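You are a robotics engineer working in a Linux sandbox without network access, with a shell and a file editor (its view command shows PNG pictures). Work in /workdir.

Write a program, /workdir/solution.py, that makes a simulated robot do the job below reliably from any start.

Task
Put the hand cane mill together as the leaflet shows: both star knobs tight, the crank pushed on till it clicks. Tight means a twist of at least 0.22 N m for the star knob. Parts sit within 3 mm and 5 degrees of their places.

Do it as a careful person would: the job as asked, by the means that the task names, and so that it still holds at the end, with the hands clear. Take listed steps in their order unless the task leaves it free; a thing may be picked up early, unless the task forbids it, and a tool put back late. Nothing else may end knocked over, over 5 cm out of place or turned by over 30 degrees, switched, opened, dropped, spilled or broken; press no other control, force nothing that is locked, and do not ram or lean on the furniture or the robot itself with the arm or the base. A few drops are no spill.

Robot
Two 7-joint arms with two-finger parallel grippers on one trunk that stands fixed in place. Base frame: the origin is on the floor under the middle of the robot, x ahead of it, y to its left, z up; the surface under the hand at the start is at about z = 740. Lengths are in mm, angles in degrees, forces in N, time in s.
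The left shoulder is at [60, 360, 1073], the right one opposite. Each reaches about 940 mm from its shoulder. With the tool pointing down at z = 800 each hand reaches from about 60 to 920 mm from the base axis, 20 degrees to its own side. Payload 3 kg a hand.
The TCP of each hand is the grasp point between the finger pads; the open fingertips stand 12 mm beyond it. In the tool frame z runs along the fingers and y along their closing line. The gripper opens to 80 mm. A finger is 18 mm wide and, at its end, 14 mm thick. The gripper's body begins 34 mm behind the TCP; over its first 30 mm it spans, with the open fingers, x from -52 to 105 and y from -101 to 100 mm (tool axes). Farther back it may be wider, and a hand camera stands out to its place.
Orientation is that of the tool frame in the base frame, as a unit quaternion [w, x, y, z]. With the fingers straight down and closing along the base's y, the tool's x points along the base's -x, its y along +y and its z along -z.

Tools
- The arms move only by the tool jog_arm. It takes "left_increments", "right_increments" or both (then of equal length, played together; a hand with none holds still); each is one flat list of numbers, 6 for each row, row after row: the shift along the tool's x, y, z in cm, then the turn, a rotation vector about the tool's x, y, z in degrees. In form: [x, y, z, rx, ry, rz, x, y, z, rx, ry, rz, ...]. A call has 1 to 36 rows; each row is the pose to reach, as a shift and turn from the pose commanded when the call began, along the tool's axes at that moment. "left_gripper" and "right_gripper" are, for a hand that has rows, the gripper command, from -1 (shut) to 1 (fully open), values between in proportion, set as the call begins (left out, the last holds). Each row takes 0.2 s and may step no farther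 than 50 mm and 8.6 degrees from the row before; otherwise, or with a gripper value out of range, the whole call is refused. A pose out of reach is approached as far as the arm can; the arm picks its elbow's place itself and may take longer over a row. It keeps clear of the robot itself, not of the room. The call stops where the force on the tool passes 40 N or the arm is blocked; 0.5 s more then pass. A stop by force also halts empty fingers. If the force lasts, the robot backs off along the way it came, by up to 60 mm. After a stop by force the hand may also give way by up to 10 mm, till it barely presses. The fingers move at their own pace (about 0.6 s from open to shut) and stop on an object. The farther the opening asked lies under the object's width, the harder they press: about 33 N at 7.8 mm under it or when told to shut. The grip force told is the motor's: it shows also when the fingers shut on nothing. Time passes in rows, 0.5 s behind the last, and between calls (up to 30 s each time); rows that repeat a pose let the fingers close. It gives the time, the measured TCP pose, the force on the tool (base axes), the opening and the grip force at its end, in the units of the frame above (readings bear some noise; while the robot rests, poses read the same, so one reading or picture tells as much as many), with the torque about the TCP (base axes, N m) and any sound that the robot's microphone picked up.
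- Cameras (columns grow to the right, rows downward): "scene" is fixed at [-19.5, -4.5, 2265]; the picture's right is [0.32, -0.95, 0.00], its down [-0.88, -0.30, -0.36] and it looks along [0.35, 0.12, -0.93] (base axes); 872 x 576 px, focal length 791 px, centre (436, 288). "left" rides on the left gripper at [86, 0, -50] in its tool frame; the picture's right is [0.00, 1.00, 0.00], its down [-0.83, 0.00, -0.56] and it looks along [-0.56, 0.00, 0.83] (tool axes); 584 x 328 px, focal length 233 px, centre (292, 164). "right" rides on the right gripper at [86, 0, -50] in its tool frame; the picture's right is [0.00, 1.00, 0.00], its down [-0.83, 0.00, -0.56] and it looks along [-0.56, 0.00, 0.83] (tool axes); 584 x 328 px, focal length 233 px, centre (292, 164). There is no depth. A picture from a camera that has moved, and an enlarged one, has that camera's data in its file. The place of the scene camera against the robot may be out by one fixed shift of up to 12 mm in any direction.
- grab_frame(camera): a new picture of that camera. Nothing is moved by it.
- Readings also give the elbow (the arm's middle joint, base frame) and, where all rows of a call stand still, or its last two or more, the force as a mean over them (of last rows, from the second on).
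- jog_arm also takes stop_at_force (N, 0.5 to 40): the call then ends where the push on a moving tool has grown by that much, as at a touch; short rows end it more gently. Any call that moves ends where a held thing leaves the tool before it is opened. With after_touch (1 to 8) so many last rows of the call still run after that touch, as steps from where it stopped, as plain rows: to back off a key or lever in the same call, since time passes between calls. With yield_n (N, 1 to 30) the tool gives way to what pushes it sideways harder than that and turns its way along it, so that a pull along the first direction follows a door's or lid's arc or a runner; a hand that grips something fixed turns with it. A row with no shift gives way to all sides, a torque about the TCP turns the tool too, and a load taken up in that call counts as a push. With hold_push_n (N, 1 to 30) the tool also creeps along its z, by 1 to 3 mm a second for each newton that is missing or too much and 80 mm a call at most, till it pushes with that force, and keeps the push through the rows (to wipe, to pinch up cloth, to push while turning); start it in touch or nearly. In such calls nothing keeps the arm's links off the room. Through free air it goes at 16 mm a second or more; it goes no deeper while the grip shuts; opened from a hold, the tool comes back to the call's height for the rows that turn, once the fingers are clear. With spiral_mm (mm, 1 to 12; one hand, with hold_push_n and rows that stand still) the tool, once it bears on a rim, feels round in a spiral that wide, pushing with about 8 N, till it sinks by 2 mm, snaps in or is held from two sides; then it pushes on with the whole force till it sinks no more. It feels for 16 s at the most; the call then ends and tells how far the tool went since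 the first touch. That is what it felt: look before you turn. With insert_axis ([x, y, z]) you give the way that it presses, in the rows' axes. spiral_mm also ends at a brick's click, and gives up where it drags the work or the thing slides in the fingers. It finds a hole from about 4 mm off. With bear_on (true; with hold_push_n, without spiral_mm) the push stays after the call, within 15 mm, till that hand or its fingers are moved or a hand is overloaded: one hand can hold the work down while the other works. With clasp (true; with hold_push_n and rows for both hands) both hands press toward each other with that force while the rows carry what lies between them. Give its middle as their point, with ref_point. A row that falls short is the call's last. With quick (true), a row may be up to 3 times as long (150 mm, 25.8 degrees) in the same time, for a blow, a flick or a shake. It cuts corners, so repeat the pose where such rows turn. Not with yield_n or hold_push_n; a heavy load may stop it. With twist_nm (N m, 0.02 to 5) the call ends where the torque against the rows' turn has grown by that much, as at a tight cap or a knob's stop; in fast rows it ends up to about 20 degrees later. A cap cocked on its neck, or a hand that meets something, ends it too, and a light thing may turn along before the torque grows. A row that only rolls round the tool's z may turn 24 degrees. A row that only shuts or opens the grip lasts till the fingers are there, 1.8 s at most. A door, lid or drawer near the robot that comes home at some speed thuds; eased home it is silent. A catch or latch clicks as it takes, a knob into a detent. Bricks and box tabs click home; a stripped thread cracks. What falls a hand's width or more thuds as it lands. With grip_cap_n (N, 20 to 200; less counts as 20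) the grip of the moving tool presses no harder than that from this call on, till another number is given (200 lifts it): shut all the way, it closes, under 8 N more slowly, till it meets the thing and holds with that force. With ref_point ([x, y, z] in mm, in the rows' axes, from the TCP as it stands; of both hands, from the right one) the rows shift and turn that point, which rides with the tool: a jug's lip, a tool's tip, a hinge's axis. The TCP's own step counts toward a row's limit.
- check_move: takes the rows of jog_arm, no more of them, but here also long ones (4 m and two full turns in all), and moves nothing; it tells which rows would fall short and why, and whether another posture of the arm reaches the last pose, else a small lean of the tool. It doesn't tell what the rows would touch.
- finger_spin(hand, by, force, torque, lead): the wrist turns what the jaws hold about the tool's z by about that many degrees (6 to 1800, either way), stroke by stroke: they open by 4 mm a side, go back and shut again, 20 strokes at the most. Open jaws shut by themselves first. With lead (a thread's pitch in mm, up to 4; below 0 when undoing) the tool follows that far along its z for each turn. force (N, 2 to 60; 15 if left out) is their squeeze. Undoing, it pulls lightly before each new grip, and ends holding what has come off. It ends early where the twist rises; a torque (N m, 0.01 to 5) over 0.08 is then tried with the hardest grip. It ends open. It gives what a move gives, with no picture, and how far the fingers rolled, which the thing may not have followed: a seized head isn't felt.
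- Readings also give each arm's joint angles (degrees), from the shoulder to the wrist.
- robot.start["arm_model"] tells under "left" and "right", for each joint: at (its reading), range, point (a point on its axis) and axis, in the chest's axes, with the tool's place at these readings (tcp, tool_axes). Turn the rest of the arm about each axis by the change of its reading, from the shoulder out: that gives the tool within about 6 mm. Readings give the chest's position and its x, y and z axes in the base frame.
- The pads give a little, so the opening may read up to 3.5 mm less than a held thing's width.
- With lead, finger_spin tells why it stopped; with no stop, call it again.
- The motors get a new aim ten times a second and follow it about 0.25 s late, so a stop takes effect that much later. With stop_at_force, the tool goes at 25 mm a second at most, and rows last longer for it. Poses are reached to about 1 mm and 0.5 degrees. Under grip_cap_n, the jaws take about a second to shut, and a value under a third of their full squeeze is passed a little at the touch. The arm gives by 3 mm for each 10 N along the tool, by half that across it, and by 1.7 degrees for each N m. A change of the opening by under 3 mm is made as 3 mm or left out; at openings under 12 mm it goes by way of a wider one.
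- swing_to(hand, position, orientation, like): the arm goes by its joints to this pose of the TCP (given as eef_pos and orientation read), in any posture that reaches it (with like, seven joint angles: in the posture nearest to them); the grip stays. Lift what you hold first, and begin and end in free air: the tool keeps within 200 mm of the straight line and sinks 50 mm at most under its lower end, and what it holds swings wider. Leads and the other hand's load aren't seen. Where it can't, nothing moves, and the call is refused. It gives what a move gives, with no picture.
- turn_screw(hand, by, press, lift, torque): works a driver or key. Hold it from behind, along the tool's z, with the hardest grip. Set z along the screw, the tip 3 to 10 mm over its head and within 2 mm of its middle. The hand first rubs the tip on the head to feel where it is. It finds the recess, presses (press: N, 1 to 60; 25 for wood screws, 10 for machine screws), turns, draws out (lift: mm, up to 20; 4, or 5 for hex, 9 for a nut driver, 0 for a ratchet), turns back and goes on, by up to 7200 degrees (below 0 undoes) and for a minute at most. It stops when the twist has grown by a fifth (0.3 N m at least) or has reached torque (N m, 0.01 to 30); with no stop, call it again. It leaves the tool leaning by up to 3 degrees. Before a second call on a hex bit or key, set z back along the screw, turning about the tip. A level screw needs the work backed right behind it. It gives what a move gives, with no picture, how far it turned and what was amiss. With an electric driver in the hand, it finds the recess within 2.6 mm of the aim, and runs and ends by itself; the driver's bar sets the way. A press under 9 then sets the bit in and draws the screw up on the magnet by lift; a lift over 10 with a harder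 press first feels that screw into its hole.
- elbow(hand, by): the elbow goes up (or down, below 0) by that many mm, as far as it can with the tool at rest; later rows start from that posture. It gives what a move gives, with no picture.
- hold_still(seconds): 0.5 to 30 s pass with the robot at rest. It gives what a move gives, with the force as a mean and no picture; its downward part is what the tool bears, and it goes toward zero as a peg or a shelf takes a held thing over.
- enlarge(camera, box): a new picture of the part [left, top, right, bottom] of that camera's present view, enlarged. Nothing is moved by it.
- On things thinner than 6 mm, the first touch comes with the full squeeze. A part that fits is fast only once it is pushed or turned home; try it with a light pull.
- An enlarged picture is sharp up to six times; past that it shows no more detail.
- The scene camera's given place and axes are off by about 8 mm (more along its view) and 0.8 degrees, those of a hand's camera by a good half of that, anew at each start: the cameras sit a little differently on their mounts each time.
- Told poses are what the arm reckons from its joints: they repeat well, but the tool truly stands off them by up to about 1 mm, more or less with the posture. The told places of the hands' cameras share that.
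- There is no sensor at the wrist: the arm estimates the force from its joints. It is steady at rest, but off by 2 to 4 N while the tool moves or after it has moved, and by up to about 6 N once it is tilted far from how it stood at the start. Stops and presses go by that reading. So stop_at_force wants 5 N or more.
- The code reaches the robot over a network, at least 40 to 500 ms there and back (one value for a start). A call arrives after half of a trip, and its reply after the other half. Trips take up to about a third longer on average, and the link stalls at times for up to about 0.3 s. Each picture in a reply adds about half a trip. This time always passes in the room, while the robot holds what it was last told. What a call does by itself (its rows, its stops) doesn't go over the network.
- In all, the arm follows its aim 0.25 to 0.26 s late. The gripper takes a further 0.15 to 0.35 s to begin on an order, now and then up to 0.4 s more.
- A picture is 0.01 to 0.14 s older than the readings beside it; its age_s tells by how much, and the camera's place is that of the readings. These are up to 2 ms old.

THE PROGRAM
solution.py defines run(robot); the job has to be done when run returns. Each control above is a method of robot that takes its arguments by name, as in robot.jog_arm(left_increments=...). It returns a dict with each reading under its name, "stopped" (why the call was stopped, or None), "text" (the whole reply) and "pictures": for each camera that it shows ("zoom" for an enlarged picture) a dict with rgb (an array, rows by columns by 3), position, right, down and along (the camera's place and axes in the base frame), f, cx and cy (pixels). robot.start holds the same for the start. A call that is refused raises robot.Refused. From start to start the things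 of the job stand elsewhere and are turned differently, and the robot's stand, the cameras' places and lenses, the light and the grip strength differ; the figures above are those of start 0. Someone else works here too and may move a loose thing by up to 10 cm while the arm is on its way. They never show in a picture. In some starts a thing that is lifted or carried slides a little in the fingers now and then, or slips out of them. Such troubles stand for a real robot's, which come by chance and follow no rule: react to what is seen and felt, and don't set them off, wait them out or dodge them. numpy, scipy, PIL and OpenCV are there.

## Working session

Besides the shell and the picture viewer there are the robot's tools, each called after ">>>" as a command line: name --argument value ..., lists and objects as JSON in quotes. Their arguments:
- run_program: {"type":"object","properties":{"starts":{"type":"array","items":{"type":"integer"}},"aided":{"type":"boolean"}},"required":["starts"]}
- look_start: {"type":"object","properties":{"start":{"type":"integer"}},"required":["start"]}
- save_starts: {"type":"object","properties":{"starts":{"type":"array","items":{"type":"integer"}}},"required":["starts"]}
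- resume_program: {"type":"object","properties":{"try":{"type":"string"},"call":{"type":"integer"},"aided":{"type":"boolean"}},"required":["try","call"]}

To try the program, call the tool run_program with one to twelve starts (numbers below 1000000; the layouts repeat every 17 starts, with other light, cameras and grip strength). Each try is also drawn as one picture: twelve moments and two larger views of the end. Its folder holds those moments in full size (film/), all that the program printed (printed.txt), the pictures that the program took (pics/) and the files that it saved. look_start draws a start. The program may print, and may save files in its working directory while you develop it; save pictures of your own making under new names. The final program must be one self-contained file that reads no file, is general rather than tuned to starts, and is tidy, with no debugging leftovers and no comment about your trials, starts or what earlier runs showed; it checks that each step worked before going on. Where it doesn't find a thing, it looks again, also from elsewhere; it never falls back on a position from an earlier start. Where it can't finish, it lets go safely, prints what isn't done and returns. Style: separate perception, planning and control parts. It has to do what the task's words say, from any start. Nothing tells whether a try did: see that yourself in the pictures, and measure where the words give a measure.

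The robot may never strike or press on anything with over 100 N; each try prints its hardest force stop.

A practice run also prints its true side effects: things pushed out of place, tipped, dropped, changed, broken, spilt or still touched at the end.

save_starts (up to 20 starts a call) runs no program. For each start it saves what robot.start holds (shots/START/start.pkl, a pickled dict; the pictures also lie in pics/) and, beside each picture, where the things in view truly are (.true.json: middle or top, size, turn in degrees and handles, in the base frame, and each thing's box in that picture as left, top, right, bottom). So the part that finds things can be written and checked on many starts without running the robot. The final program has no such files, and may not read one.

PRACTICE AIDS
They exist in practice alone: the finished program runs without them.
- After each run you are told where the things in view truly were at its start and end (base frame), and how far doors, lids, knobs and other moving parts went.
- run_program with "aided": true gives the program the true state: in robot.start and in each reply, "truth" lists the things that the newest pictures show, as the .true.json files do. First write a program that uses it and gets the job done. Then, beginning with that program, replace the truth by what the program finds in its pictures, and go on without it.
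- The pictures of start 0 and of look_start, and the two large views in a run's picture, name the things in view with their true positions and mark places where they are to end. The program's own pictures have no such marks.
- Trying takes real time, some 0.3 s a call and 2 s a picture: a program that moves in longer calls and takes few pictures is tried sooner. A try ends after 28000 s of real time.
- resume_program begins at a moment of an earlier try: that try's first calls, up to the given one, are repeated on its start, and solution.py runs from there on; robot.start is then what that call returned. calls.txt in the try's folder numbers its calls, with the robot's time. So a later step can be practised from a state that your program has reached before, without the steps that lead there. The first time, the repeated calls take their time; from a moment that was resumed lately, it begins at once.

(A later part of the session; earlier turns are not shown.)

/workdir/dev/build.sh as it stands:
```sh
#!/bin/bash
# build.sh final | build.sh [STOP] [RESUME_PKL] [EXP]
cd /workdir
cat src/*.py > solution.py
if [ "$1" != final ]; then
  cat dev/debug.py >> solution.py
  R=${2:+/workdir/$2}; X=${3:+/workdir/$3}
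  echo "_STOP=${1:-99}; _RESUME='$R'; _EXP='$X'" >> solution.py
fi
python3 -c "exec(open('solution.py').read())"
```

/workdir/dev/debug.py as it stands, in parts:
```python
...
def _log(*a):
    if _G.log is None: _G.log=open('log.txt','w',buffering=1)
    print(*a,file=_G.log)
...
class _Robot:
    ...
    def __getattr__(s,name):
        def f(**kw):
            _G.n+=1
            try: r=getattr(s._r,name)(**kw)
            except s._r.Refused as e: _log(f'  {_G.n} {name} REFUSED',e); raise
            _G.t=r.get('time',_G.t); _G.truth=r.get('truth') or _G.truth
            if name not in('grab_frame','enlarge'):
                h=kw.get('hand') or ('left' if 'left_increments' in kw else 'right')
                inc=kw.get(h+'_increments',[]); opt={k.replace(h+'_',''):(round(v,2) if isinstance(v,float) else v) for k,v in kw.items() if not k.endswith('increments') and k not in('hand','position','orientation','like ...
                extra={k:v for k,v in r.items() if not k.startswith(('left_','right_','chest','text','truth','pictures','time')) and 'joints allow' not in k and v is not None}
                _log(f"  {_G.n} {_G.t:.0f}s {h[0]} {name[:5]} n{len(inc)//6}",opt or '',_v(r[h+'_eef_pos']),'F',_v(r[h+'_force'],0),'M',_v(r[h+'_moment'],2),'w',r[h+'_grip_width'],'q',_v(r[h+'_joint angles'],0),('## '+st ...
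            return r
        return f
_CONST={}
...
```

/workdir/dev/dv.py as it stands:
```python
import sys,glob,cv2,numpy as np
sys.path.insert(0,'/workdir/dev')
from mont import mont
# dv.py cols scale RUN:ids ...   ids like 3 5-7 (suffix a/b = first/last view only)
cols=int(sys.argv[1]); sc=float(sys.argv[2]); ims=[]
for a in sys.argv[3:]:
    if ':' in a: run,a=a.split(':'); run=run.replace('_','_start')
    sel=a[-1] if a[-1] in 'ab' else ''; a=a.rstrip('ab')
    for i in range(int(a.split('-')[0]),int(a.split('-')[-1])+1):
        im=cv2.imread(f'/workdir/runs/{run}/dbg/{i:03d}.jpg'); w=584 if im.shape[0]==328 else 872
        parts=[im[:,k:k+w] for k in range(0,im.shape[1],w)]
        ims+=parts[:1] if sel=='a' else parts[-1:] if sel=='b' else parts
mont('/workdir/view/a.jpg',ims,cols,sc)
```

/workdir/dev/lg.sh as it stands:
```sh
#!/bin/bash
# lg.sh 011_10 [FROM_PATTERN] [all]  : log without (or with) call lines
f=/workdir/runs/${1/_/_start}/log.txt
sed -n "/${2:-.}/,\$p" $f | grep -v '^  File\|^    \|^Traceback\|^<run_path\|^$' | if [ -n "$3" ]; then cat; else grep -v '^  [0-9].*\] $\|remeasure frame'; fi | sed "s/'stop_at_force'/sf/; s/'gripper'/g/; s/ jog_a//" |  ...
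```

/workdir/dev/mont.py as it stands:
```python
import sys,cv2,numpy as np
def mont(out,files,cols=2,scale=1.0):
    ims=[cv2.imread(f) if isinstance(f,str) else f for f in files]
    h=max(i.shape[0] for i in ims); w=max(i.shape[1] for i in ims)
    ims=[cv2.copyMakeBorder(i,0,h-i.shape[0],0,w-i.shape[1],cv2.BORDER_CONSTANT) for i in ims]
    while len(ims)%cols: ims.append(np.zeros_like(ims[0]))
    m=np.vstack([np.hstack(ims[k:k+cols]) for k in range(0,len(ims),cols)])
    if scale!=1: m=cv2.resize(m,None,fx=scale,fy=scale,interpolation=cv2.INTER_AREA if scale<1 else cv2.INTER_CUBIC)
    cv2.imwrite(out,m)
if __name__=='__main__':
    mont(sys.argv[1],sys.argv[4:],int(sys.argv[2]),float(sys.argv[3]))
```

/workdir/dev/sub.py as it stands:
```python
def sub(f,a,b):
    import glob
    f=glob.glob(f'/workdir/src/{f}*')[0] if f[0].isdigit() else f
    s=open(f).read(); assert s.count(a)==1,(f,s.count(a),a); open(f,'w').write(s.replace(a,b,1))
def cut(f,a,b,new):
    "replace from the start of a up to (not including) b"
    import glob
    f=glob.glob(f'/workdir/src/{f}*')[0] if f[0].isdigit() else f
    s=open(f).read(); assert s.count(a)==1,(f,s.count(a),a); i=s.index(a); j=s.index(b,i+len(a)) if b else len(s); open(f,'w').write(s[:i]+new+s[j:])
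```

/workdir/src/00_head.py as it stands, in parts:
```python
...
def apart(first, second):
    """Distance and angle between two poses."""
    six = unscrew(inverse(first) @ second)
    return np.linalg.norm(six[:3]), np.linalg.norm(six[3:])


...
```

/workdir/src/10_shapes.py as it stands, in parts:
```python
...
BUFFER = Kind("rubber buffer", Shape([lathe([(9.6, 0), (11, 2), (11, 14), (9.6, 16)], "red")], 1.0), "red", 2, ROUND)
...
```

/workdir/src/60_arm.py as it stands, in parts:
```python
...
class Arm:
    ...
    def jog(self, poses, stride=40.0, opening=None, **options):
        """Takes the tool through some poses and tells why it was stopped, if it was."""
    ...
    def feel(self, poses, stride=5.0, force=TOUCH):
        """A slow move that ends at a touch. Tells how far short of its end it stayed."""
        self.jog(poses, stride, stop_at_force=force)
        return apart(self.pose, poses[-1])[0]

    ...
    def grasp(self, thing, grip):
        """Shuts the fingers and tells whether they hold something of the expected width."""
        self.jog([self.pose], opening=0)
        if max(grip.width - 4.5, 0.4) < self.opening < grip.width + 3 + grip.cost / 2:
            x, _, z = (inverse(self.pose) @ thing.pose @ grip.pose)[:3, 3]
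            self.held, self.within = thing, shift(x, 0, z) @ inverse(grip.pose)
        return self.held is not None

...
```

```bash
cd /workdir && W=400 dev/lg.sh 014_10
```

```text
==== STEP 4 tall bearing block call 139 t 0
PLAN tall bearing block left seat from [687 304] to [549 141 812] cost 2+1 w 25 lean 0
inspect tall b  0.00 [10.9 -3.6 -0.0 -0.0 -0.0 -2.2] truth-est [-43.2 -46.6 0.1] tilt 0 <1>
!! SETBACK the tall bearing block is no longer where it was
refresh new tall bearing block [632 259 764] 0.47
PLAN tall bearing block left seat from [525 -219] to [549 141 812] cost 2+1 w 25 lean 0
inspect tall b  0.72 [-0.9 -5.2 0.0 0.0 0.0 0.0] truth-est [0.3 -0.7 -0.0] tilt 0 <2>
held tall b 0.77 [-0.3 -0.1 0.1 -0.1 -0.3 -0.2] truth-est [-0.3 0.7 1.0] tilt 0 <3>
held tall b 0.76 [-0.1 -0.0 0.1 -0.1 0.0 -0.0] truth-est [-0.4 -0.3 0.8] tilt 1 <4>
remeasure tall b True 0.64 [-0.3 -0.2 -1.2 0.1 -0.2 0.0] truth-est [0.8 0.1 1.1] tilt 0 <5>
PLAN tall bearing block left MOVE from [632 259] to [420 540 740] cost 4+4 w 38 lean 0
inspect tall b  0.69 [-0.1 0.4 -0.0 0.0 -0.0 -0.2] truth-est [-0.4 0.1 -0.5] tilt 0 <6>
held tall b 0.81 [-0.8 0.0 0.6 0.0 -0.1 0.0] truth-est [0.4 0.6 0.8] tilt 0 <7>
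PLAN tall bearing block left seat from [421 540] to [537 258 812] cost 3+2 w 25 lean 0
inspect tall b  0.68 [0.4 -0.5 0.0 -0.0 -0.0 0.8] truth-est [1.0 -0.3 -0.2] tilt 0 <8>
  187 390s l n27  [503.4 401.6 994.4] F [1 0 2] M [0.10 0.27 0.07] w 0.0 q [14 -12 -19 144 -6 48 -107] ## {'stopped': 'stopped in row 16 (left hand): the held thing left the tool; the commanded pose is now the measured one', 'heard': 'thud', 'stopped in row 16 (left hand)': 'the held thing left the tool; the commanded pose is now the measured one'}
!! SETBACK the left hand did not arrive: stopped in row 16 (left hand): the held thing left the tool; the commanded pose is now the measured one
```

```bash
cd /workdir; bash dev/build.sh
```

```text
(no output)
```

>>> run_program --starts '[3,7,1]' --aided true

```text
start 3: the program ran to its end; ended at 154 s after 90 calls; force stops 0; side effects: none; picture: runs/015_start3/film.png
truly, at the start (base frame, mm): juice pan middle [408.0, 289.0, 752.0], turned 3.0 degrees; pulp sieve middle [606.0, 702.0, 750.0], turned -82.0 degrees; low bearing block middle [453.0, -258.0, 749.0], turned 125.0 degrees; tall bearing block middle [732.0, -252.0, 764.0], turned 23.0 degrees; pinned bearing block middle [561.0, 38.0, 755.0], turned -115.0 degrees; rubber buffer middle [581.0, -163.0, 748.0], turned 174.0 degrees; low bearing block middle [351.0, 24.0, 749.0], turned -108.0 degrees; tall bearing block middle [520.0, -68.0, 764.0], turned -108.0 degrees; pinned bearing block middle [458.0, 160.0, 755.0], turned 131.0 degrees; rubber buffer middle [802.0, 2.0, 748.0], turned -73.0 degrees; short roller middle [611.0, 478.0, 776.0], turned -28.0 degrees; long roller middle [679.0, 428.0, 776.0], turned -28.0 degrees; bridge plate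 middle [703.0, 83.0, 759.0], turned -75.0 degrees; gear cover middle [833.0, 609.0, 811.0], turned 28.0 degrees; star knob middle [622.0, 98.0, 754.0], turned -5.0 degrees; star knob middle [424.0, -144.0, 754.0], turned 83.0 degrees
truly, at the end (base frame, mm): juice pan middle [587.0, 232.0, 762.0], turned -90.0 degrees; pulp sieve middle [588.0, 231.0, 772.0], turned -90.0 degrees; low bearing block middle [453.0, -258.0, 749.0], turned 125.0 degrees; tall bearing block middle [732.0, -252.0, 764.0], turned 23.0 degrees; pinned bearing block middle [561.0, 38.0, 755.0], turned -115.0 degrees; rubber buffer middle [581.0, -163.0, 748.0], turned 174.0 degrees; low bearing block middle [379.0, 129.0, 749.0], turned 166.0 degrees; tall bearing block middle [520.0, -68.0, 764.0], turned -108.0 degrees; pinned bearing block middle [458.0, 160.0, 755.0], turned 131.0 degrees; rubber buffer middle [802.0, 2.0, 748.0], turned -73.0 degrees; short roller middle [611.0, 478.0, 776.0], turned -28.0 degrees; long roller middle [679.0, 428.0, 776.0], turned -28.0 degrees; bridge plate middle [703.0, 83.0, 759.0], turned -75.0 degrees; gear cover middle [833.0, 609.0, 811.0], turned 28.0 degrees; star knob middle [622.0, 98.0, 754.0], turned -5.0 degrees; star knob middle [424.0, -144.0, 754.0], turned 83.0 degrees
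EXC Setback('the right hand did not arrive: stopped in row 11 (right hand): the held thing left the tool; the commanded pose is now the measured one')
filled 2 cpu 18 wall 172 rss 195

start 7: the program ran to its end; ended at 412 s after 225 calls; force stops 0; side effects: mill upper is still touched; picture: runs/015_start7/film.png
truly, at the start (base frame, mm): juice pan middle [439.0, 226.0, 752.0], turned 17.0 degrees; pulp sieve middle [685.0, 520.0, 750.0], turned -71.0 degrees; low bearing block middle [505.0, -106.0, 749.0], turned 118.0 degrees; tall bearing block middle [634.0, -236.0, 764.0], turned 61.0 degrees; pinned bearing block middle [535.0, -452.0, 755.0], turned -138.0 degrees; rubber buffer middle [803.0, -204.0, 748.0], turned 17.0 degrees; low bearing block middle [773.0, -128.0, 749.0], turned -68.0 degrees; tall bearing block middle [625.0, -120.0, 764.0], turned -142.0 degrees; pinned bearing block middle [800.0, 49.0, 755.0], turned 168.0 degrees; rubber buffer middle [498.0, -183.0, 748.0], turned -122.0 degrees; short roller middle [639.0, 290.0, 776.0], turned 6.0 degrees; long roller middle [724.0, 285.0, 776.0], turned 6.0 degrees; bridge plate middle [739.0, -3.0, 759.0], turned -88.0 degrees; gear cover middle [697.0, 119.0, 811.0], turned -14.0 degrees; star knob middle [664.0, -53.0, 754.0], turned -121.0 degrees; star knob middle [487.0, -307.0, 754.0], turned 146.0 degrees
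truly, at the end (base frame, mm): juice pan middle [578.0, 49.0, 762.0], turned 92.0 degrees; pulp sieve middle [578.0, 49.0, 772.0], turned -88.0 degrees; pinned bearing block middle [535.0, -452.0, 755.0], turned -138.0 degrees; rubber buffer middle [803.0, -204.0, 748.0], turned 17.0 degrees; low bearing block middle [575.0, 110.0, 803.0], turned 92.0 degrees; tall bearing block middle [575.0, 109.0, 836.0], turned -88.0 degrees; pinned bearing block middle [800.0, 49.0, 755.0], turned 168.0 degrees; rubber buffer middle [498.0, -183.0, 748.0], turned -122.0 degrees; short roller middle [577.0, 61.0, 812.0], turned 2.0 degrees; long roller middle [577.0, 50.0, 887.0], turned 2.0 degrees; bridge plate middle [739.0, -3.0, 759.0], turned -88.0 degrees; gear cover middle [450.0, 450.0, 811.0], turned -30.0 degrees; star knob middle [664.0, -53.0, 754.0], turned -121.0 degrees; star knob middle [487.0, -307.0, 754.0], turned 146.0 degrees; crank middle [804.0, -302.0, 753.0], turned 10.0 degrees; plate rest middle [739.0, -3.0, 747.0], turned -88.0 degrees
EXC Setback('the long roller met something on its way in')
filled 7 cpu 28 wall 483 rss 189

start 1: the program ran to its end; ended at 286 s after 139 calls; force stops 0; side effects: none; picture: runs/015_start1/film.png
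truly, at the start (base frame, mm): juice pan middle [342.0, 282.0, 752.0], turned 118.0 degrees; pulp sieve middle [375.0, 444.0, 750.0], turned 60.0 degrees; low bearing block middle [634.0, -34.0, 749.0], turned -81.0 degrees; tall bearing block middle [492.0, -130.0, 764.0], turned 108.0 degrees; pinned bearing block middle [411.0, 114.0, 755.0], turned -169.0 degrees; rubber buffer middle [546.0, -139.0, 748.0], turned 92.0 degrees; low bearing block middle [507.0, -20.0, 749.0], turned -120.0 degrees; tall bearing block middle [608.0, -118.0, 764.0], turned -156.0 degrees; pinned bearing block middle [506.0, -353.0, 755.0], turned 80.0 degrees; rubber buffer middle [821.0, -197.0, 748.0], turned -139.0 degrees; short roller middle [532.0, 327.0, 776.0], turned -4.0 degrees; long roller middle [615.0, 309.0, 776.0], turned -4.0 degrees; bridge plate middle [688.0, 80.0, 759.0], turned -88.0 degrees; gear cover middle [722.0, 431.0, 811.0], turned -164.0 degrees; star knob middle [427.0, -407.0, 754.0], turned -103.0 degrees; star knob middle [700.0, -171.0, 754.0], turned -49.0 degrees
truly, at the end (base frame, mm): juice pan middle [527.0, 81.0, 762.0], turned 91.0 degrees; pulp sieve middle [528.0, 80.0, 772.0], turned 91.0 degrees; tall bearing block middle [492.0, -130.0, 764.0], turned 108.0 degrees; low bearing block middle [311.0, 1.0, 750.0], turned 138.0 degrees; tall bearing block middle [608.0, -118.0, 764.0], turned -156.0 degrees; pinned bearing block middle [506.0, -353.0, 755.0], turned 80.0 degrees; rubber buffer middle [821.0, -197.0, 748.0], turned -139.0 degrees; short roller middle [532.0, 327.0, 776.0], turned -4.0 degrees; long roller middle [615.0, 309.0, 776.0], turned -4.0 degrees; bridge plate middle [688.0, 80.0, 759.0], turned -88.0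 degrees; gear cover middle [722.0, 431.0, 811.0], turned -164.0 degrees; star knob middle [427.0, -407.0, 754.0], turned -103.0 degrees; star knob middle [700.0, -171.0, 754.0], turned -49.0 degrees; crank middle [668.0, -307.0, 753.0], turned -1.0 degrees; plate rest middle [688.0, 80.0, 747.0], turned -88.0 degrees
EXC Setback('the left hand did not arrive: stopped in row 7 (left hand): the held thing left the tool; the commanded pose is now the measured one')
filled 3 cpu 26 wall 313 rss 208
```

```bash
cd /workdir && W=200 dev/lg.sh 015_7 'STEP 5'; dev/lg.sh 015_3 'STEP 2' all | tail -7; dev/lg.sh 015_1 'STEP 0' | grep -v 'remeasure\|held [pj]'; dev/lg.sh 015_1 'STEP 2' all | tail -5; grep -h 'SETBACK\|refresh' runs/015_start[37]/log.txt; n=$(ls runs/015_start7/dbg/*.jpg | wc -l); python3 dev/dv.py 3 1 015_7:$((n-1))-$n
```

```text
==== STEP 5 long roller call 213 t 383.5
PLAN long roller left seat from [723 288] to [577 51 861] cost 2+0 w 43.6 lean 0
inspect long r  0.40 [0.1 -0.8 -0.0 -0.0 -0.0 0.4] truth-est [0.3 1.0 0.5] tilt 90 <39>
held long r 0.37 [-0.2 -0.0 -0.5 -0.0 0.4 0.0] truth-est [0.1 1.1 -0.3] tilt 90 <40>
!! SETBACK the long roller met something on its way in
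  84 144s r n12 {g: -0.03} [343.4 25.9 824.4] F [2 0 -2] M [-0.03 0.18 -0.01] w 38.6 q [53 16 1 141 -1 22 -108] 
inspect low be  0.67 [-0.0 0.5 -0.0 0.0 -0.0 -0.2] truth-est [-0.2 0.9 1.3] tilt 0 <14>
  87 149s r n15 {sf: 8.0} [342.0 25.7 760.0] F [0 0 -1] M [0.10 0.07 0.19] w 38.6 q [52 27 1 139 -2 15 -106] 
  88 150s r n1 {g: -1.0} [342.0 25.7 760.1] F [0 0 -1] M [0.03 0.04 0.17] w 24.6 q [52 26 1 139 -2 15 -106] 
  89 151s r n5  [341.4 26.3 824.3] F [2 -1 -3] M [0.11 0.26 -0.14] w 24.6 q [51 16 2 141 -2 23 -106] 
  90 154s r n29  [398.2 68.6 964.8] F [2 -2 -0] M [0.06 0.13 0.03] w 0.0 q [48 8 4 126 -0 47 -70] ## {'stopped': 'stopped in row 11 (right hand): the held thing left the 
!! SETBACK the right hand did not arrive: stopped in row 11 (right hand): the held thing left the tool; the commanded pose is now the measured one
==== STEP 0 juice pan call 47 t 76.1
PLAN juice pan right seat from [343 279] to [527 82 750] cost 2+0 w 2.5 lean 0
inspect juice   0.56 [4.3 -1.8 -0.0 -0.0 0.0 -0.7] truth-est [-0.4 -1.8 0.5] tilt 0 <3>
==== STEP 1 pulp sieve call 62 t 111.4
PLAN pulp sieve left seat from [376 442] to [527 81 762] cost 10+0 w 4.8 lean 0
inspect pulp s  0.68 [-2.3 -1.3 -0.0 -0.0 -0.0 0.0] truth-est [-0.9 -0.6 -0.1] tilt 0 <8>
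!! SETBACK the fingers did not get the pulp sieve
refresh gone pulp sieve [376 445 750] 0.50
refresh new pulp sieve [371 509 750] 0.54
PLAN pulp sieve left seat from [371 509] to [527 81 762] cost 7+0 w 4.8 lean 0
inspect pulp s  0.63 [-2.5 -1.5 -0.0 -0.0 -0.0 -1.3] truth-est [-0.8 -1.5 -0.3] tilt 0 <9>
  86 168s l elbow n0 {'by': 300} [527.4 88.0 970.0] F [0 2 2] M [0.00 0.21 0.18] w 5.5 q [2 7 28 127 -4 47 -56] ## {'left hand out of reach, approached as far as the arm 
==== STEP 2 low bearing block call 94 t 184.7
PLAN low bearing block right seat from [634 -30] to [529 24 794] cost 2+6 w 25 lean 0
inspect low be  0.69 [3.5 -0.4 0.0 0.0 -0.0 -0.2] truth-est [-0.1 -0.6 0.4] tilt 0 <15>
held low be 0.72 [-0.3 -0.1 0.1 -0.1 -0.1 -0.1] truth-est [-0.4 0.1 0.6] tilt 1 <16>
held low be 0.71 [-0.2 0.0 0.0 -0.1 0.1 0.0] truth-est [0.0 -0.6 0.4] tilt 1 <17>
PLAN low bearing block right MOVE from [508 -17] to [330 -60 740] cost 14+9 w 38 lean 23
inspect low be  0.59 [-3.0 -0.8 0.0 -0.0 -0.0 -1.0] truth-est [-0.2 -0.5 0.4] tilt 0 <19>
held low be 0.68 [-0.2 -0.0 0.1 0.0 -0.0 -0.0] truth-est [0.1 -0.6 0.1] tilt 0 <20>
  126 255s r n12 {sf: 8.0} [339.2 -74.6 761.7] F [1 -1 1] M [-0.05 0.00 0.03] w 37.4 q [23 22 22 148 66 15 -142] ## {'stopped': "stopped in row 12 (right hand): the force
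PLAN low bearing block left seat from [331 -60] to [526 141 794] cost 2+6 w 25 lean 0
inspect low be  0.68 [-0.4 -0.2 -0.0 0.0 -0.0 -0.1] truth-est [-0.2 0.4 0.6] tilt 0 <21>
  139 285s l n28  [353.7 -46.2 964.8] F [0 -0 1] M [-0.17 0.08 0.11] w 0.0 q [50 0 4 135 0 44 -87] ## {'stopped': 'stopped in row 7 (left hand): the held thing left the t
!! SETBACK the left hand did not arrive: stopped in row 7 (left hand): the held thing left the tool; the commanded pose is now the measured one
  136 280s l n15 {sf: 8.0} [339.6 -55.7 760.2] F [2 1 1] M [-0.14 0.40 0.18] w 39.4 q [54 29 2 135 -2 17 -93] 
  137 281s l n1 {g: -1.0} [339.9 -55.6 760.4] F [1 -0 0] M [-0.10 0.21 0.12] w 24.7 q [54 28 2 135 -2 16 -93] 
  138 283s l n5  [340.0 -55.1 825.2] F [0 -0 -1] M [-0.09 -0.05 0.04] w 24.7 q [53 18 3 137 -2 24 -93] 
  139 285s l n28  [353.7 -46.2 964.8] F [0 -0 1] M [-0.17 0.08 0.11] w 0.0 q [50 0 4 135 0 44 -87] ## {'stopped': 'stopped in row 7 (left hand): the held thing left the t
!! SETBACK the left hand did not arrive: stopped in row 7 (left hand): the held thing left the tool; the commanded pose is now the measured one
!! SETBACK the right hand did not arrive: stopped in row 11 (right hand): the held thing left the tool; the commanded pose is now the measured one
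!! SETBACK the low bearing block is no longer where it was
refresh new low bearing block [442 -51 749] 0.53
!! SETBACK the long roller met something on its way in
```

View /workdir/runs/015_start7/film.png

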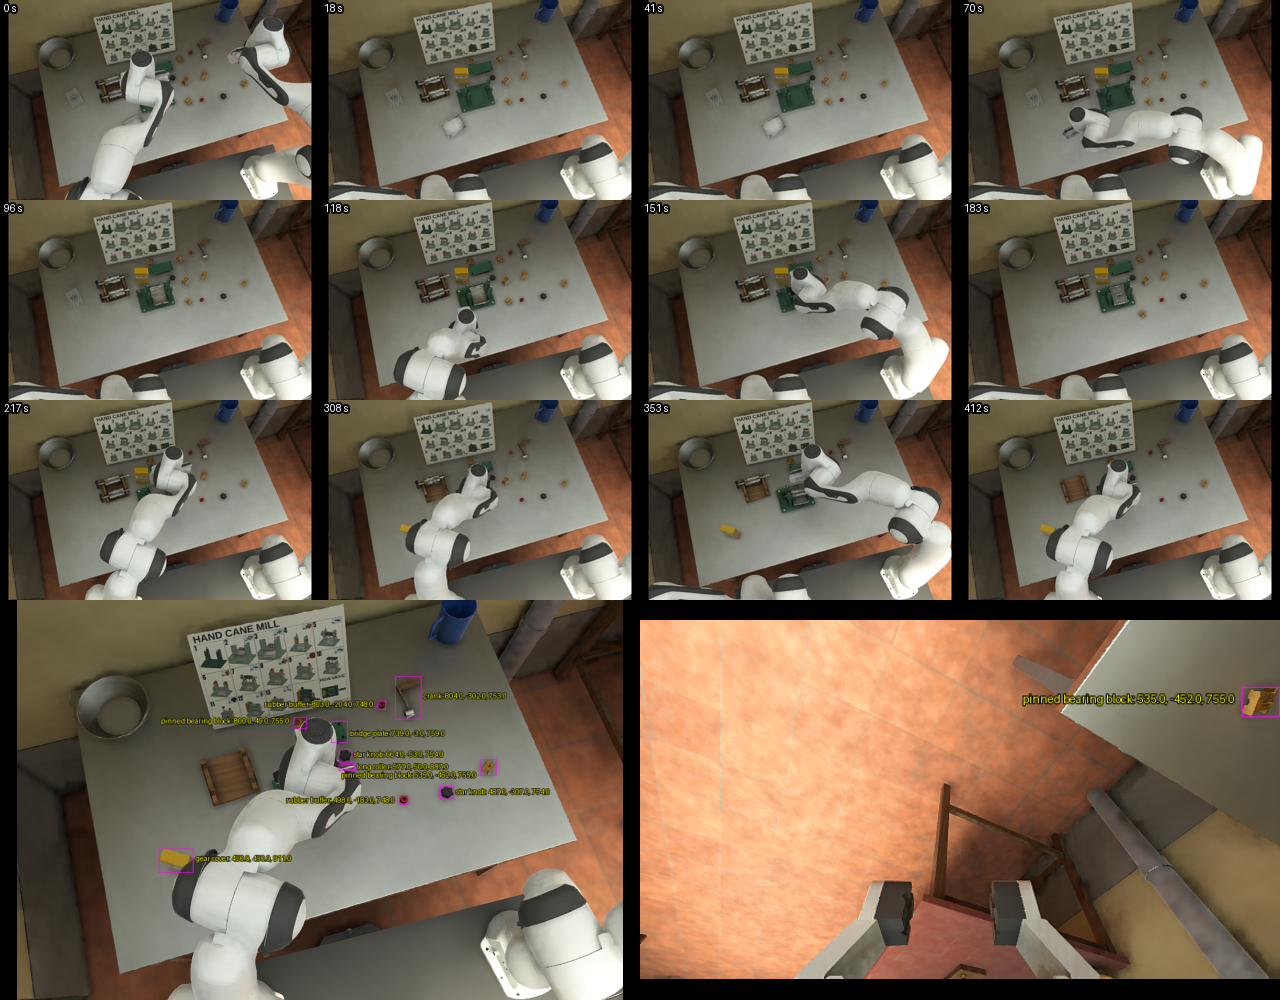

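```bash
cd /workdir && dev/lg.sh 015_7 'STEP 5' all | tail -5; cat > solution.py <<'E'
import numpy as np
from scipy.spatial.transform import Rotation as R
def run(robot):
    r=robot.start
    def show():
        g=robot.grab_frame(camera='left'); p=np.array(r['left_eef_pos'])
        t=min([t for t in g['truth'] if t['name']=='low bearing block'],key=lambda t:np.linalg.norm(t['centre']-p),default=None)
        print(r['time'],p.round(),r['left_grip_width'],r['left_grasp_force'],t and ((t['centre']-p).round(1),t['tilt']),r['stopped'])
    show()
    for d in [(0,0,35)]*4+[(15,25,0)]*5:
        M=R.from_quat(np.roll(r['left_orientation'],-1)).as_matrix(); v=M.T@np.array(d)/10
        r=robot.jog_arm(left_increments=[*(v/2),0,0,0,*v,0,0,0]); show()
        if r['left_grip_width']<5: break
E
```

```text
  223 408s l n16  [577.7 53.6 965.7] F [0 1 -5] M [-0.07 -0.10 -0.17] w 42.2 q [20 16 11 114 -4 50 -54] 
held long r 0.37 [-0.2 -0.0 -0.5 -0.0 0.4 0.0] truth-est [0.1 1.1 -0.3] tilt 90 <40>
remeasure frame True 0.52 [0.0 0.2 -0.0 0.0 0.0 -0.0]  
  225 412s l n9 {sf: 8.0} [577.4 56.6 890.1] F [-0 -0 -4] M [-0.03 -0.16 0.03] w 42.2 q [22 23 8 116 -5 41 -54] 
!! SETBACK the long roller met something on its way in
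```

>>> resume_program --try "015_start1" --call 138 --aided true

```text
start 1: the program ran to its end; ended at 291 s after 9 calls; force stops 0; side effects: none; picture: runs/016_start1/film.png
truly, at the start (base frame, mm): juice pan middle [342.0, 282.0, 752.0], turned 118.0 degrees; pulp sieve middle [375.0, 444.0, 750.0], turned 60.0 degrees; low bearing block middle [634.0, -34.0, 749.0], turned -81.0 degrees; tall bearing block middle [492.0, -130.0, 764.0], turned 108.0 degrees; pinned bearing block middle [411.0, 114.0, 755.0], turned -169.0 degrees; rubber buffer middle [546.0, -139.0, 748.0], turned 92.0 degrees; low bearing block middle [507.0, -20.0, 749.0], turned -120.0 degrees; tall bearing block middle [608.0, -118.0, 764.0], turned -156.0 degrees; pinned bearing block middle [506.0, -353.0, 755.0], turned 80.0 degrees; rubber buffer middle [821.0, -197.0, 748.0], turned -139.0 degrees; short roller middle [532.0, 327.0, 776.0], turned -4.0 degrees; long roller middle [615.0, 309.0, 776.0], turned -4.0 degrees; bridge plate middle [688.0, 80.0, 759.0], turned -88.0 degrees; gear cover middle [722.0, 431.0, 811.0], turned -164.0 degrees; star knob middle [427.0, -407.0, 754.0], turned -103.0 degrees; star knob middle [700.0, -171.0, 754.0], turned -49.0 degrees
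truly, at the end (base frame, mm): juice pan middle [527.0, 81.0, 762.0], turned 91.0 degrees; pulp sieve middle [528.0, 80.0, 772.0], turned 91.0 degrees; low bearing block middle [528.0, 23.0, 803.0], turned -89.0 degrees; tall bearing block middle [492.0, -130.0, 764.0], turned 108.0 degrees; rubber buffer middle [546.0, -139.0, 748.0], turned 92.0 degrees; low bearing block middle [307.0, -48.0, 749.0], turned -14.0 degrees; tall bearing block middle [608.0, -118.0, 764.0], turned -156.0 degrees; pinned bearing block middle [506.0, -353.0, 755.0], turned 80.0 degrees; rubber buffer middle [821.0, -197.0, 748.0], turned -139.0 degrees; short roller middle [532.0, 327.0, 776.0], turned -4.0 degrees; long roller middle [615.0, 309.0, 776.0], turned -4.0 degrees; bridge plate middle [688.0, 80.0, 759.0], turned -88.0 degrees; gear cover middle [722.0, 431.0, 811.0], turned -164.0 degrees; star knob middle [427.0, -407.0, 754.0], turned -103.0 degrees; star knob middle [700.0, -171.0, 754.0], turned -49.0 degrees; crank middle [668.0, -307.0, 753.0], turned -1.0 degrees
283.3 [340. -55. 825.] 24.7 28.2 (array([ -8.9,  -4.8, -10.2]), 0) None
285.0 [340. -55. 860.] 24.7 27.9 (array([ -8.6,  -4.8, -10.6]), 0) None
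286.8 [340. -55. 895.] 24.7 28.0 (array([ -9. ,  -4.6, -11.4]), 0) None
288.7 [340. -55. 930.] 24.7 27.9 (array([ -8.5,  -4.7, -11.1]), 0) None
290.6 [340. -56. 965.] 0.0 20.0 (array([ -33.4,    8.2, -216.4]), 0) stopped in row 2 (left hand): the held thing left the tool; the commanded pose is now the measured one
```

```bash
cd /workdir; PYTHONPATH=dev python3 - <<'E'
from sub import *
sub('60','''        self.jog(poses, stride, stop_at_force=force)
        return apart(self.pose, poses[-1])[0]''','''        stopped = self.jog(poses, stride, stop_at_force=force)
        short = apart(self.pose, poses[-1])[0]
        return short if stopped or short > 5 else 0.0''')
E
bash dev/build.sh 9 runs/015_start7/state05_c213.pkl
```

```text
(no output)
```

>>> resume_program --try "015_start7" --call 213 --aided true

```text
start 7: the program ran to its end; ended at 781 s after 202 calls; force stops 0; side effects: none; picture: runs/017_start7/film.png
truly, at the start (base frame, mm): juice pan middle [439.0, 226.0, 752.0], turned 17.0 degrees; pulp sieve middle [685.0, 520.0, 750.0], turned -71.0 degrees; low bearing block middle [505.0, -106.0, 749.0], turned 118.0 degrees; tall bearing block middle [634.0, -236.0, 764.0], turned 61.0 degrees; pinned bearing block middle [535.0, -452.0, 755.0], turned -138.0 degrees; rubber buffer middle [803.0, -204.0, 748.0], turned 17.0 degrees; low bearing block middle [773.0, -128.0, 749.0], turned -68.0 degrees; tall bearing block middle [625.0, -120.0, 764.0], turned -142.0 degrees; pinned bearing block middle [800.0, 49.0, 755.0], turned 168.0 degrees; rubber buffer middle [498.0, -183.0, 748.0], turned -122.0 degrees; short roller middle [639.0, 290.0, 776.0], turned 6.0 degrees; long roller middle [724.0, 285.0, 776.0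], turned 6.0 degrees; bridge plate middle [739.0, -3.0, 759.0], turned -88.0 degrees; gear cover middle [697.0, 119.0, 811.0], turned -14.0 degrees; star knob middle [664.0, -53.0, 754.0], turned -121.0 degrees; star knob middle [487.0, -307.0, 754.0], turned 146.0 degrees
truly, at the end (base frame, mm): pulp sieve middle [578.0, 49.0, 772.0], turned -88.0 degrees; rubber buffer middle [805.0, -204.0, 748.0], turned 21.0 degrees; tall bearing block middle [575.0, 110.0, 836.0], turned -88.0 degrees; pinned bearing block middle [574.0, 110.0, 876.0], turned -88.0 degrees; rubber buffer middle [498.0, -183.0, 748.0], turned -122.0 degrees; short roller middle [577.0, 61.0, 812.0], turned 2.0 degrees; long roller middle [577.0, 48.0, 861.0], turned 3.0 degrees; bridge plate middle [577.0, 51.0, 901.0], turned -88.0 degrees; gear cover middle [450.0, 449.0, 811.0], turned -30.0 degrees; star knob middle [664.0, -53.0, 754.0], turned -121.0 degrees; star knob middle [487.0, -307.0, 754.0], turned 146.0 degrees; crank middle [804.0, -302.0, 753.0], turned 10.0 degrees; plate rest middle [739.0, -3.0, 747.0], turned -88.0 degrees; roller rest middle [682.0, 283.0, 759.0], turned -84.0 degrees; cane mill leaflet middle [936.0, 91.0, 873.0], turned -90.0 degrees
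EXC SystemExit('stop')
filled 11 cpu 29 wall 411 rss 159
```

```bash
cd /workdir && dev/lg.sh 017_7
```

```text
==== STEP 5 long roller call 213 t 0
PLAN long roller left seat from [723 288] to [577 51 861] cost 2+0 w 43.6 lean 0
inspect long r  0.39 [-0.0 -0.9 -0.0 -0.0 -0.0 0.4] truth-est [0.5 1.2 0.5] tilt 90 <1>
held long r 0.40 [-0.3 -0.1 -0.4 -0.0 0.3 -0.1] truth-est [0.2 1.1 -0.1] tilt 90 <2>
held long r 0.46 [0.0 0.0 -0.2 -0.0 -0.1 -0.0] truth-est [-0.4 0.6 -0.5] tilt 90 <3>
remeasure long r False 0.44 [0.0 0.0 0.0 -0.0 -0.0 0.0] truth-est [-0.3 0.6 -0.3] tilt 90 <4>
==== STEP 6 pinned bearing block call 230 t 418.9
PLAN pinned bearing block right seat from [534 -445] to [579 -8 861] cost 2+2 w 25 lean 0
inspect pinned  0.70 [3.6 5.7 -0.0 0.0 0.0 0.2] truth-est [-0.3 -0.3 0.2] tilt 0 <5>
held pinned 0.72 [-0.1 -0.1 0.3 0.1 0.2 -0.1] truth-est [-0.2 0.1 0.3] tilt 1 <6>
held pinned 0.70 [-0.1 0.1 -0.0 -0.0 0.2 -0.0] truth-est [-0.5 0.2 0.3] tilt 0 <7>
remeasure pinned True 0.73 [0.0 -0.2 -1.0 -0.1 -0.1 0.1] truth-est [0.2 -0.2 1.0] tilt 0 <8>
PLAN pinned bearing block left MOVE from [799 51] to [360 60 740] cost 5+5 w 38 lean 11
inspect pinned  0.53 [2.2 -2.3 -0.0 0.0 0.0 -0.2] truth-est [-0.8 0.4 0.3] tilt 0 <9>
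  263 481s l elbow n0 {'by': 300} [354.9 53.8 784.7] F [1 1 -0] M [-0.09 0.09 -0.01] w 37.4 q [16 20 27 151 14 9 -92] ## {'left hand out of reach, approached as far as th
held pinned 0.78 [-0.1 -0.1 0.0 -0.0 0.4 -0.1] truth-est [0.6 0.6 -0.1] tilt 0 <10>
PLAN pinned bearing block right seat from [360 60] to [575 110 861] cost 2+2 w 25 lean 0
inspect pinned  0.75 [0.8 0.1 -0.0 0.0 0.0 0.1] truth-est [0.5 -0.7 0.7] tilt 0 <11>
held pinned 0.75 [-0.2 -0.0 -0.2 -0.2 0.2 -0.0] truth-est [-0.6 0.4 0.2] tilt 0 <12>
held pinned 0.71 [-0.1 -0.1 -0.1 -0.1 0.2 -0.0] truth-est [-0.5 -0.3 0.3] tilt 0 <13>
remeasure pinned True 0.73 [-0.5 -0.5 -1.0 -0.2 0.0 0.0] truth-est [-0.4 0.4 1.1] tilt 0 <14>
==== STEP 7 rubber buffer call 289 t 522.5
PLAN rubber buffer right seat from [801 -199] to [579 -8 879] cost 2+0 w 22 lean 0
inspect rubber  0.80 [-4.4 -2.0 -0.0 -0.0 0.0 -0.0] truth-est [0.2 -0.1 0.2] tilt 0 <15>
!! SETBACK the fingers did not get the rubber buffer
PLAN rubber buffer right seat from [803 -204] to [579 -8 879] cost 2+0 w 22 lean 0
inspect rubber  0.82 [0.0 -0.5 0.0 -0.0 0.0 -0.0] truth-est [-0.3 -0.1 0.2] tilt 0 <16>
!! SETBACK the fingers did not get the rubber buffer
PLAN rubber buffer right seat from [803 -204] to [579 -8 879] cost 2+0 w 22 lean 0
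inspect rubber  0.82 [-0.1 1.2 -0.0 -0.0 0.0 0.0] truth-est [-0.1 -0.0 0.2] tilt 0 <17>
!! SETBACK the fingers did not get the rubber buffer
PLAN rubber buffer right seat from [802 -204] to [579 -8 879] cost 2+0 w 22 lean 0
inspect rubber  0.81 [0.1 -0.4 0.0 -0.0 0.0 0.0] truth-est [0.4 -0.1 0.2] tilt 0 <18>
!! SETBACK the fingers did not get the rubber buffer
PLAN rubber buffer right seat from [803 -204] to [579 -8 879] cost 2+0 w 22 lean 0
inspect rubber  0.83 [-0.3 -0.6 -0.0 -0.0 0.0 0.0] truth-est [-0.2 0.2 0.2] tilt 0 <19>
!! SETBACK the fingers did not get the rubber buffer
PLAN rubber buffer right seat from [803 -204] to [579 -8 879] cost 2+0 w 22 lean 0
inspect rubber  0.82 [0.2 -0.6 0.0 -0.0 0.0 0.0] truth-est [0.2 -0.0 0.2] tilt 0 <20>
!! SETBACK the fingers did not get the rubber buffer
PLAN rubber buffer right seat from [804 -204] to [579 -8 879] cost 2+0 w 22 lean 0
inspect rubber  0.82 [-0.1 -0.5 0.0 -0.0 0.0 0.0] truth-est [-0.3 0.1 0.2] tilt 0 <21>
!! SETBACK the fingers did not get the rubber buffer
PLAN rubber buffer right seat from [804 -204] to [579 -8 879] cost 2+0 w 22 lean 0
inspect rubber  0.82 [-0.1 -0.1 -0.0 -0.0 0.0 0.0] truth-est [0.6 0.2 0.2] tilt 0 <22>
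!! SETBACK the fingers did not get the rubber buffer
PLAN rubber buffer right seat from [804 -204] to [579 -8 879] cost 2+0 w 22 lean 0
inspect rubber  0.82 [0.2 -0.1 0.0 -0.0 0.0 -0.0] truth-est [-0.5 -0.1 0.2] tilt 0 <23>
!! SETBACK the fingers did not get the rubber buffer
PLAN rubber buffer right seat from [804 -204] to [579 -8 879] cost 2+0 w 22 lean 0
inspect rubber  0.83 [0.1 -0.5 0.0 -0.0 0.0 -0.0] truth-est [0.0 -0.2 0.2] tilt 0 <24>
!! SETBACK the fingers did not get the rubber buffer
  398 swing_to REFUSED it found no way there; nothing moved
!! SETBACK the right arm refused a move: it found no way there; nothing moved
==== STEP 8 bridge plate call 400 t 755.2
PLAN bridge plate left seat from [738 0] to [577 51 895] cost 4+0 w 58 lean 0
inspect bridge  0.65 [3.0 1.1 -0.0 0.0 -0.0 0.1] truth-est [-0.1 -0.4 0.2] tilt 0 <25>
held bridge 0.67 [-0.1 -0.0 0.3 -0.0 -0.4 0.0] truth-est [0.3 -0.2 0.5] tilt 1 <26>
held bridge 0.69 [-0.1 -0.0 0.1 -0.0 -0.0 0.0] truth-est [0.1 0.6 -0.2] tilt 0 <27>
remeasure bridge True 0.59 [-0.6 0.1 0.2 0.0 -0.0 -0.1] truth-est [-0.3 -0.1 0.8] tilt 0 <28>
==== STEP 9 star knob call 415 t 781.1
SystemExit: stop
```

```bash
cd /workdir && dev/lg.sh 017_7 'STEP 7' all | sed -n '4,9p'; grep -m1 -A1 '^29[56]' runs/017_start7/calls.txt | cut -c1-200; python3 dev/dv.py 3 0.9 017_7:3a 4a 8b 15b 27a 28a
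```

```text
inspect rubber  0.80 [-4.4 -2.0 -0.0 -0.0 0.0 -0.0] truth-est [0.2 -0.1 0.2] tilt 0 <15>
  294 533s r n15 {sf: 8.0} [803.1 -204.0 758.2] F [1 -0 -0] M [0.02 -0.07 0.00] w 35.7 q [15 64 -5 65 5 52 -81] 
  295 534s r n1 {g: -1.0} [803.1 -204.1 757.7] F [1 -1 -0] M [0.07 -0.04 0.00] w 14.6 q [15 64 -5 65 5 52 -81] 
  296 536s r n1 {g: -0.1} [803.0 -203.9 757.7] F [0 -0 -1] M [0.03 -0.06 0.07] w 35.7 q [15 64 -5 65 5 51 -81] 
  297 537s r n4  [802.7 -204.0 822.0] F [1 0 -2] M [-0.02 0.03 -0.03] w 35.7 q [16 56 -7 69 7 55 -82] 
!! SETBACK the fingers did not get the rubber buffer
295 534.5 s jog_arm
296 535.7 s jog_arm
```

View /workdir/view/a.jpg

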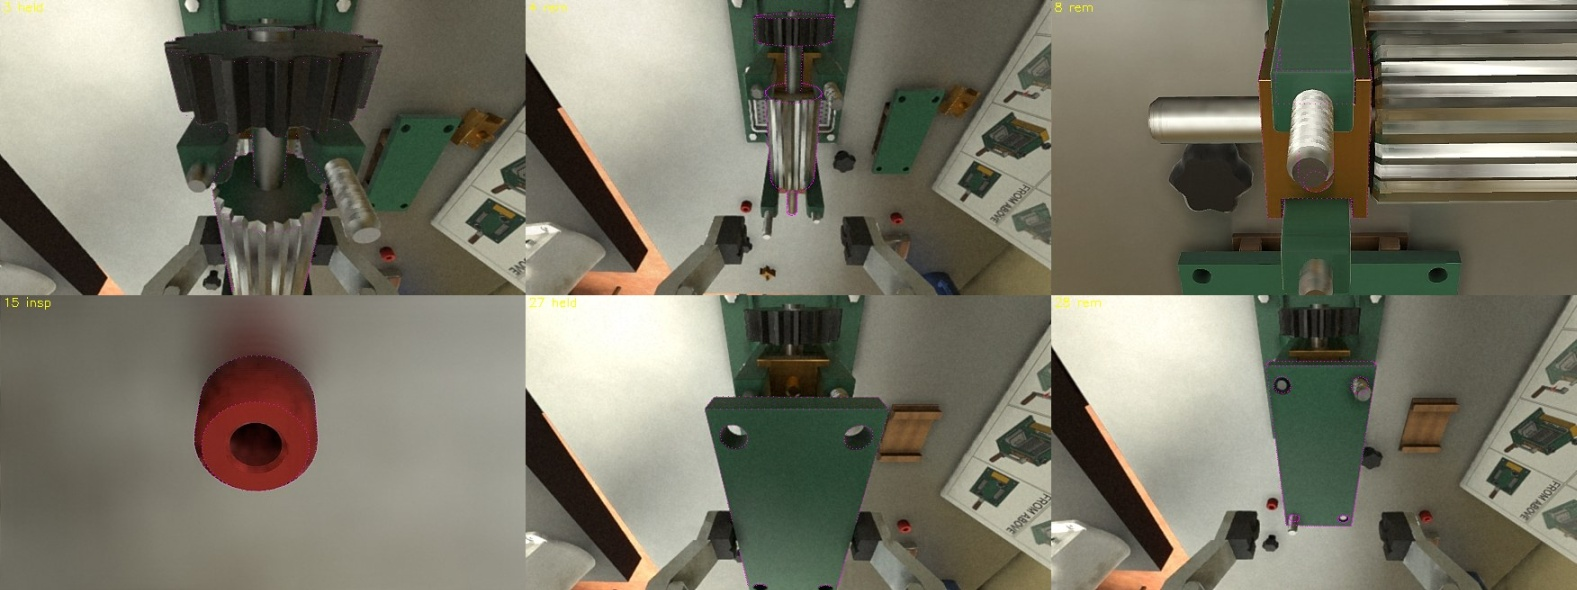

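```bash
cd /workdir && PYTHONPATH=dev python3 - <<'E'
from sub import *
sub('60','''        self.jog([self.pose], opening=0)
        if max(grip.width - 4.5, 0.4) <''','''        soft = thing.kind is BUFFER
        self.jog([self.pose], opening=0, grip_cap_n=20 if soft else 200)
        if max(grip.width - (10 if soft else 4.5), 0.4) <''')
sub('dev/debug.py',"            return r\n        return f","            if name=='finger_spin': _log('  TEXT',[l for l in r['text'].split('\\n') if not l.startswith(('left_','right_','chest','time','truth'))])\n            return r\n        return f")
E
bash dev/build.sh 99 runs/017_start7/state07_c289.pkl
```

```text
(no output)
```

>>> resume_program --try "017_start7" --call 289 --aided true

```text
start 7: the program ran to its end; ended at 874 s after 118 calls; force stops 0; side effects: mill knob on the floor; picture: runs/018_start7/film.png
truly, at the start (base frame, mm): juice pan middle [439.0, 226.0, 752.0], turned 17.0 degrees; pulp sieve middle [685.0, 520.0, 750.0], turned -71.0 degrees; low bearing block middle [505.0, -106.0, 749.0], turned 118.0 degrees; tall bearing block middle [634.0, -236.0, 764.0], turned 61.0 degrees; pinned bearing block middle [535.0, -452.0, 755.0], turned -138.0 degrees; rubber buffer middle [803.0, -204.0, 748.0], turned 17.0 degrees; low bearing block middle [773.0, -128.0, 749.0], turned -68.0 degrees; tall bearing block middle [625.0, -120.0, 764.0], turned -142.0 degrees; pinned bearing block middle [800.0, 49.0, 755.0], turned 168.0 degrees; rubber buffer middle [498.0, -183.0, 748.0], turned -122.0 degrees; short roller middle [639.0, 290.0, 776.0], turned 6.0 degrees; long roller middle [724.0, 285.0, 776.0], turned 6.0 degrees; bridge plate middle [739.0, -3.0, 759.0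], turned -88.0 degrees; gear cover middle [697.0, 119.0, 811.0], turned -14.0 degrees; star knob middle [664.0, -53.0, 754.0], turned -121.0 degrees; star knob middle [487.0, -307.0, 754.0], turned 146.0 degrees
truly, at the end (base frame, mm): juice pan middle [578.0, 49.0, 762.0], turned 92.0 degrees; pulp sieve middle [578.0, 49.0, 772.0], turned -88.0 degrees; pinned bearing block middle [579.0, -7.0, 876.0], turned -88.0 degrees; rubber buffer middle [579.0, -8.0, 887.0], turned -55.0 degrees; tall bearing block middle [575.0, 110.0, 836.0], turned -88.0 degrees; pinned bearing block middle [574.0, 110.0, 876.0], turned -88.0 degrees; rubber buffer middle [574.0, 110.0, 887.0], turned -15.0 degrees; short roller middle [577.0, 61.0, 812.0], turned 2.0 degrees; long roller middle [577.0, 48.0, 861.0], turned 2.0 degrees; bridge plate middle [578.0, 50.0, 901.0], turned -88.0 degrees; gear cover middle [450.0, 449.0, 811.0], turned -30.0 degrees; star knob middle [596.0, 110.0, 920.0], turned 179.0 degrees; crank middle [804.0, -302.0, 753.0], turned 10.0 degrees
filled 15 cpu 11 wall 374 rss 159
```

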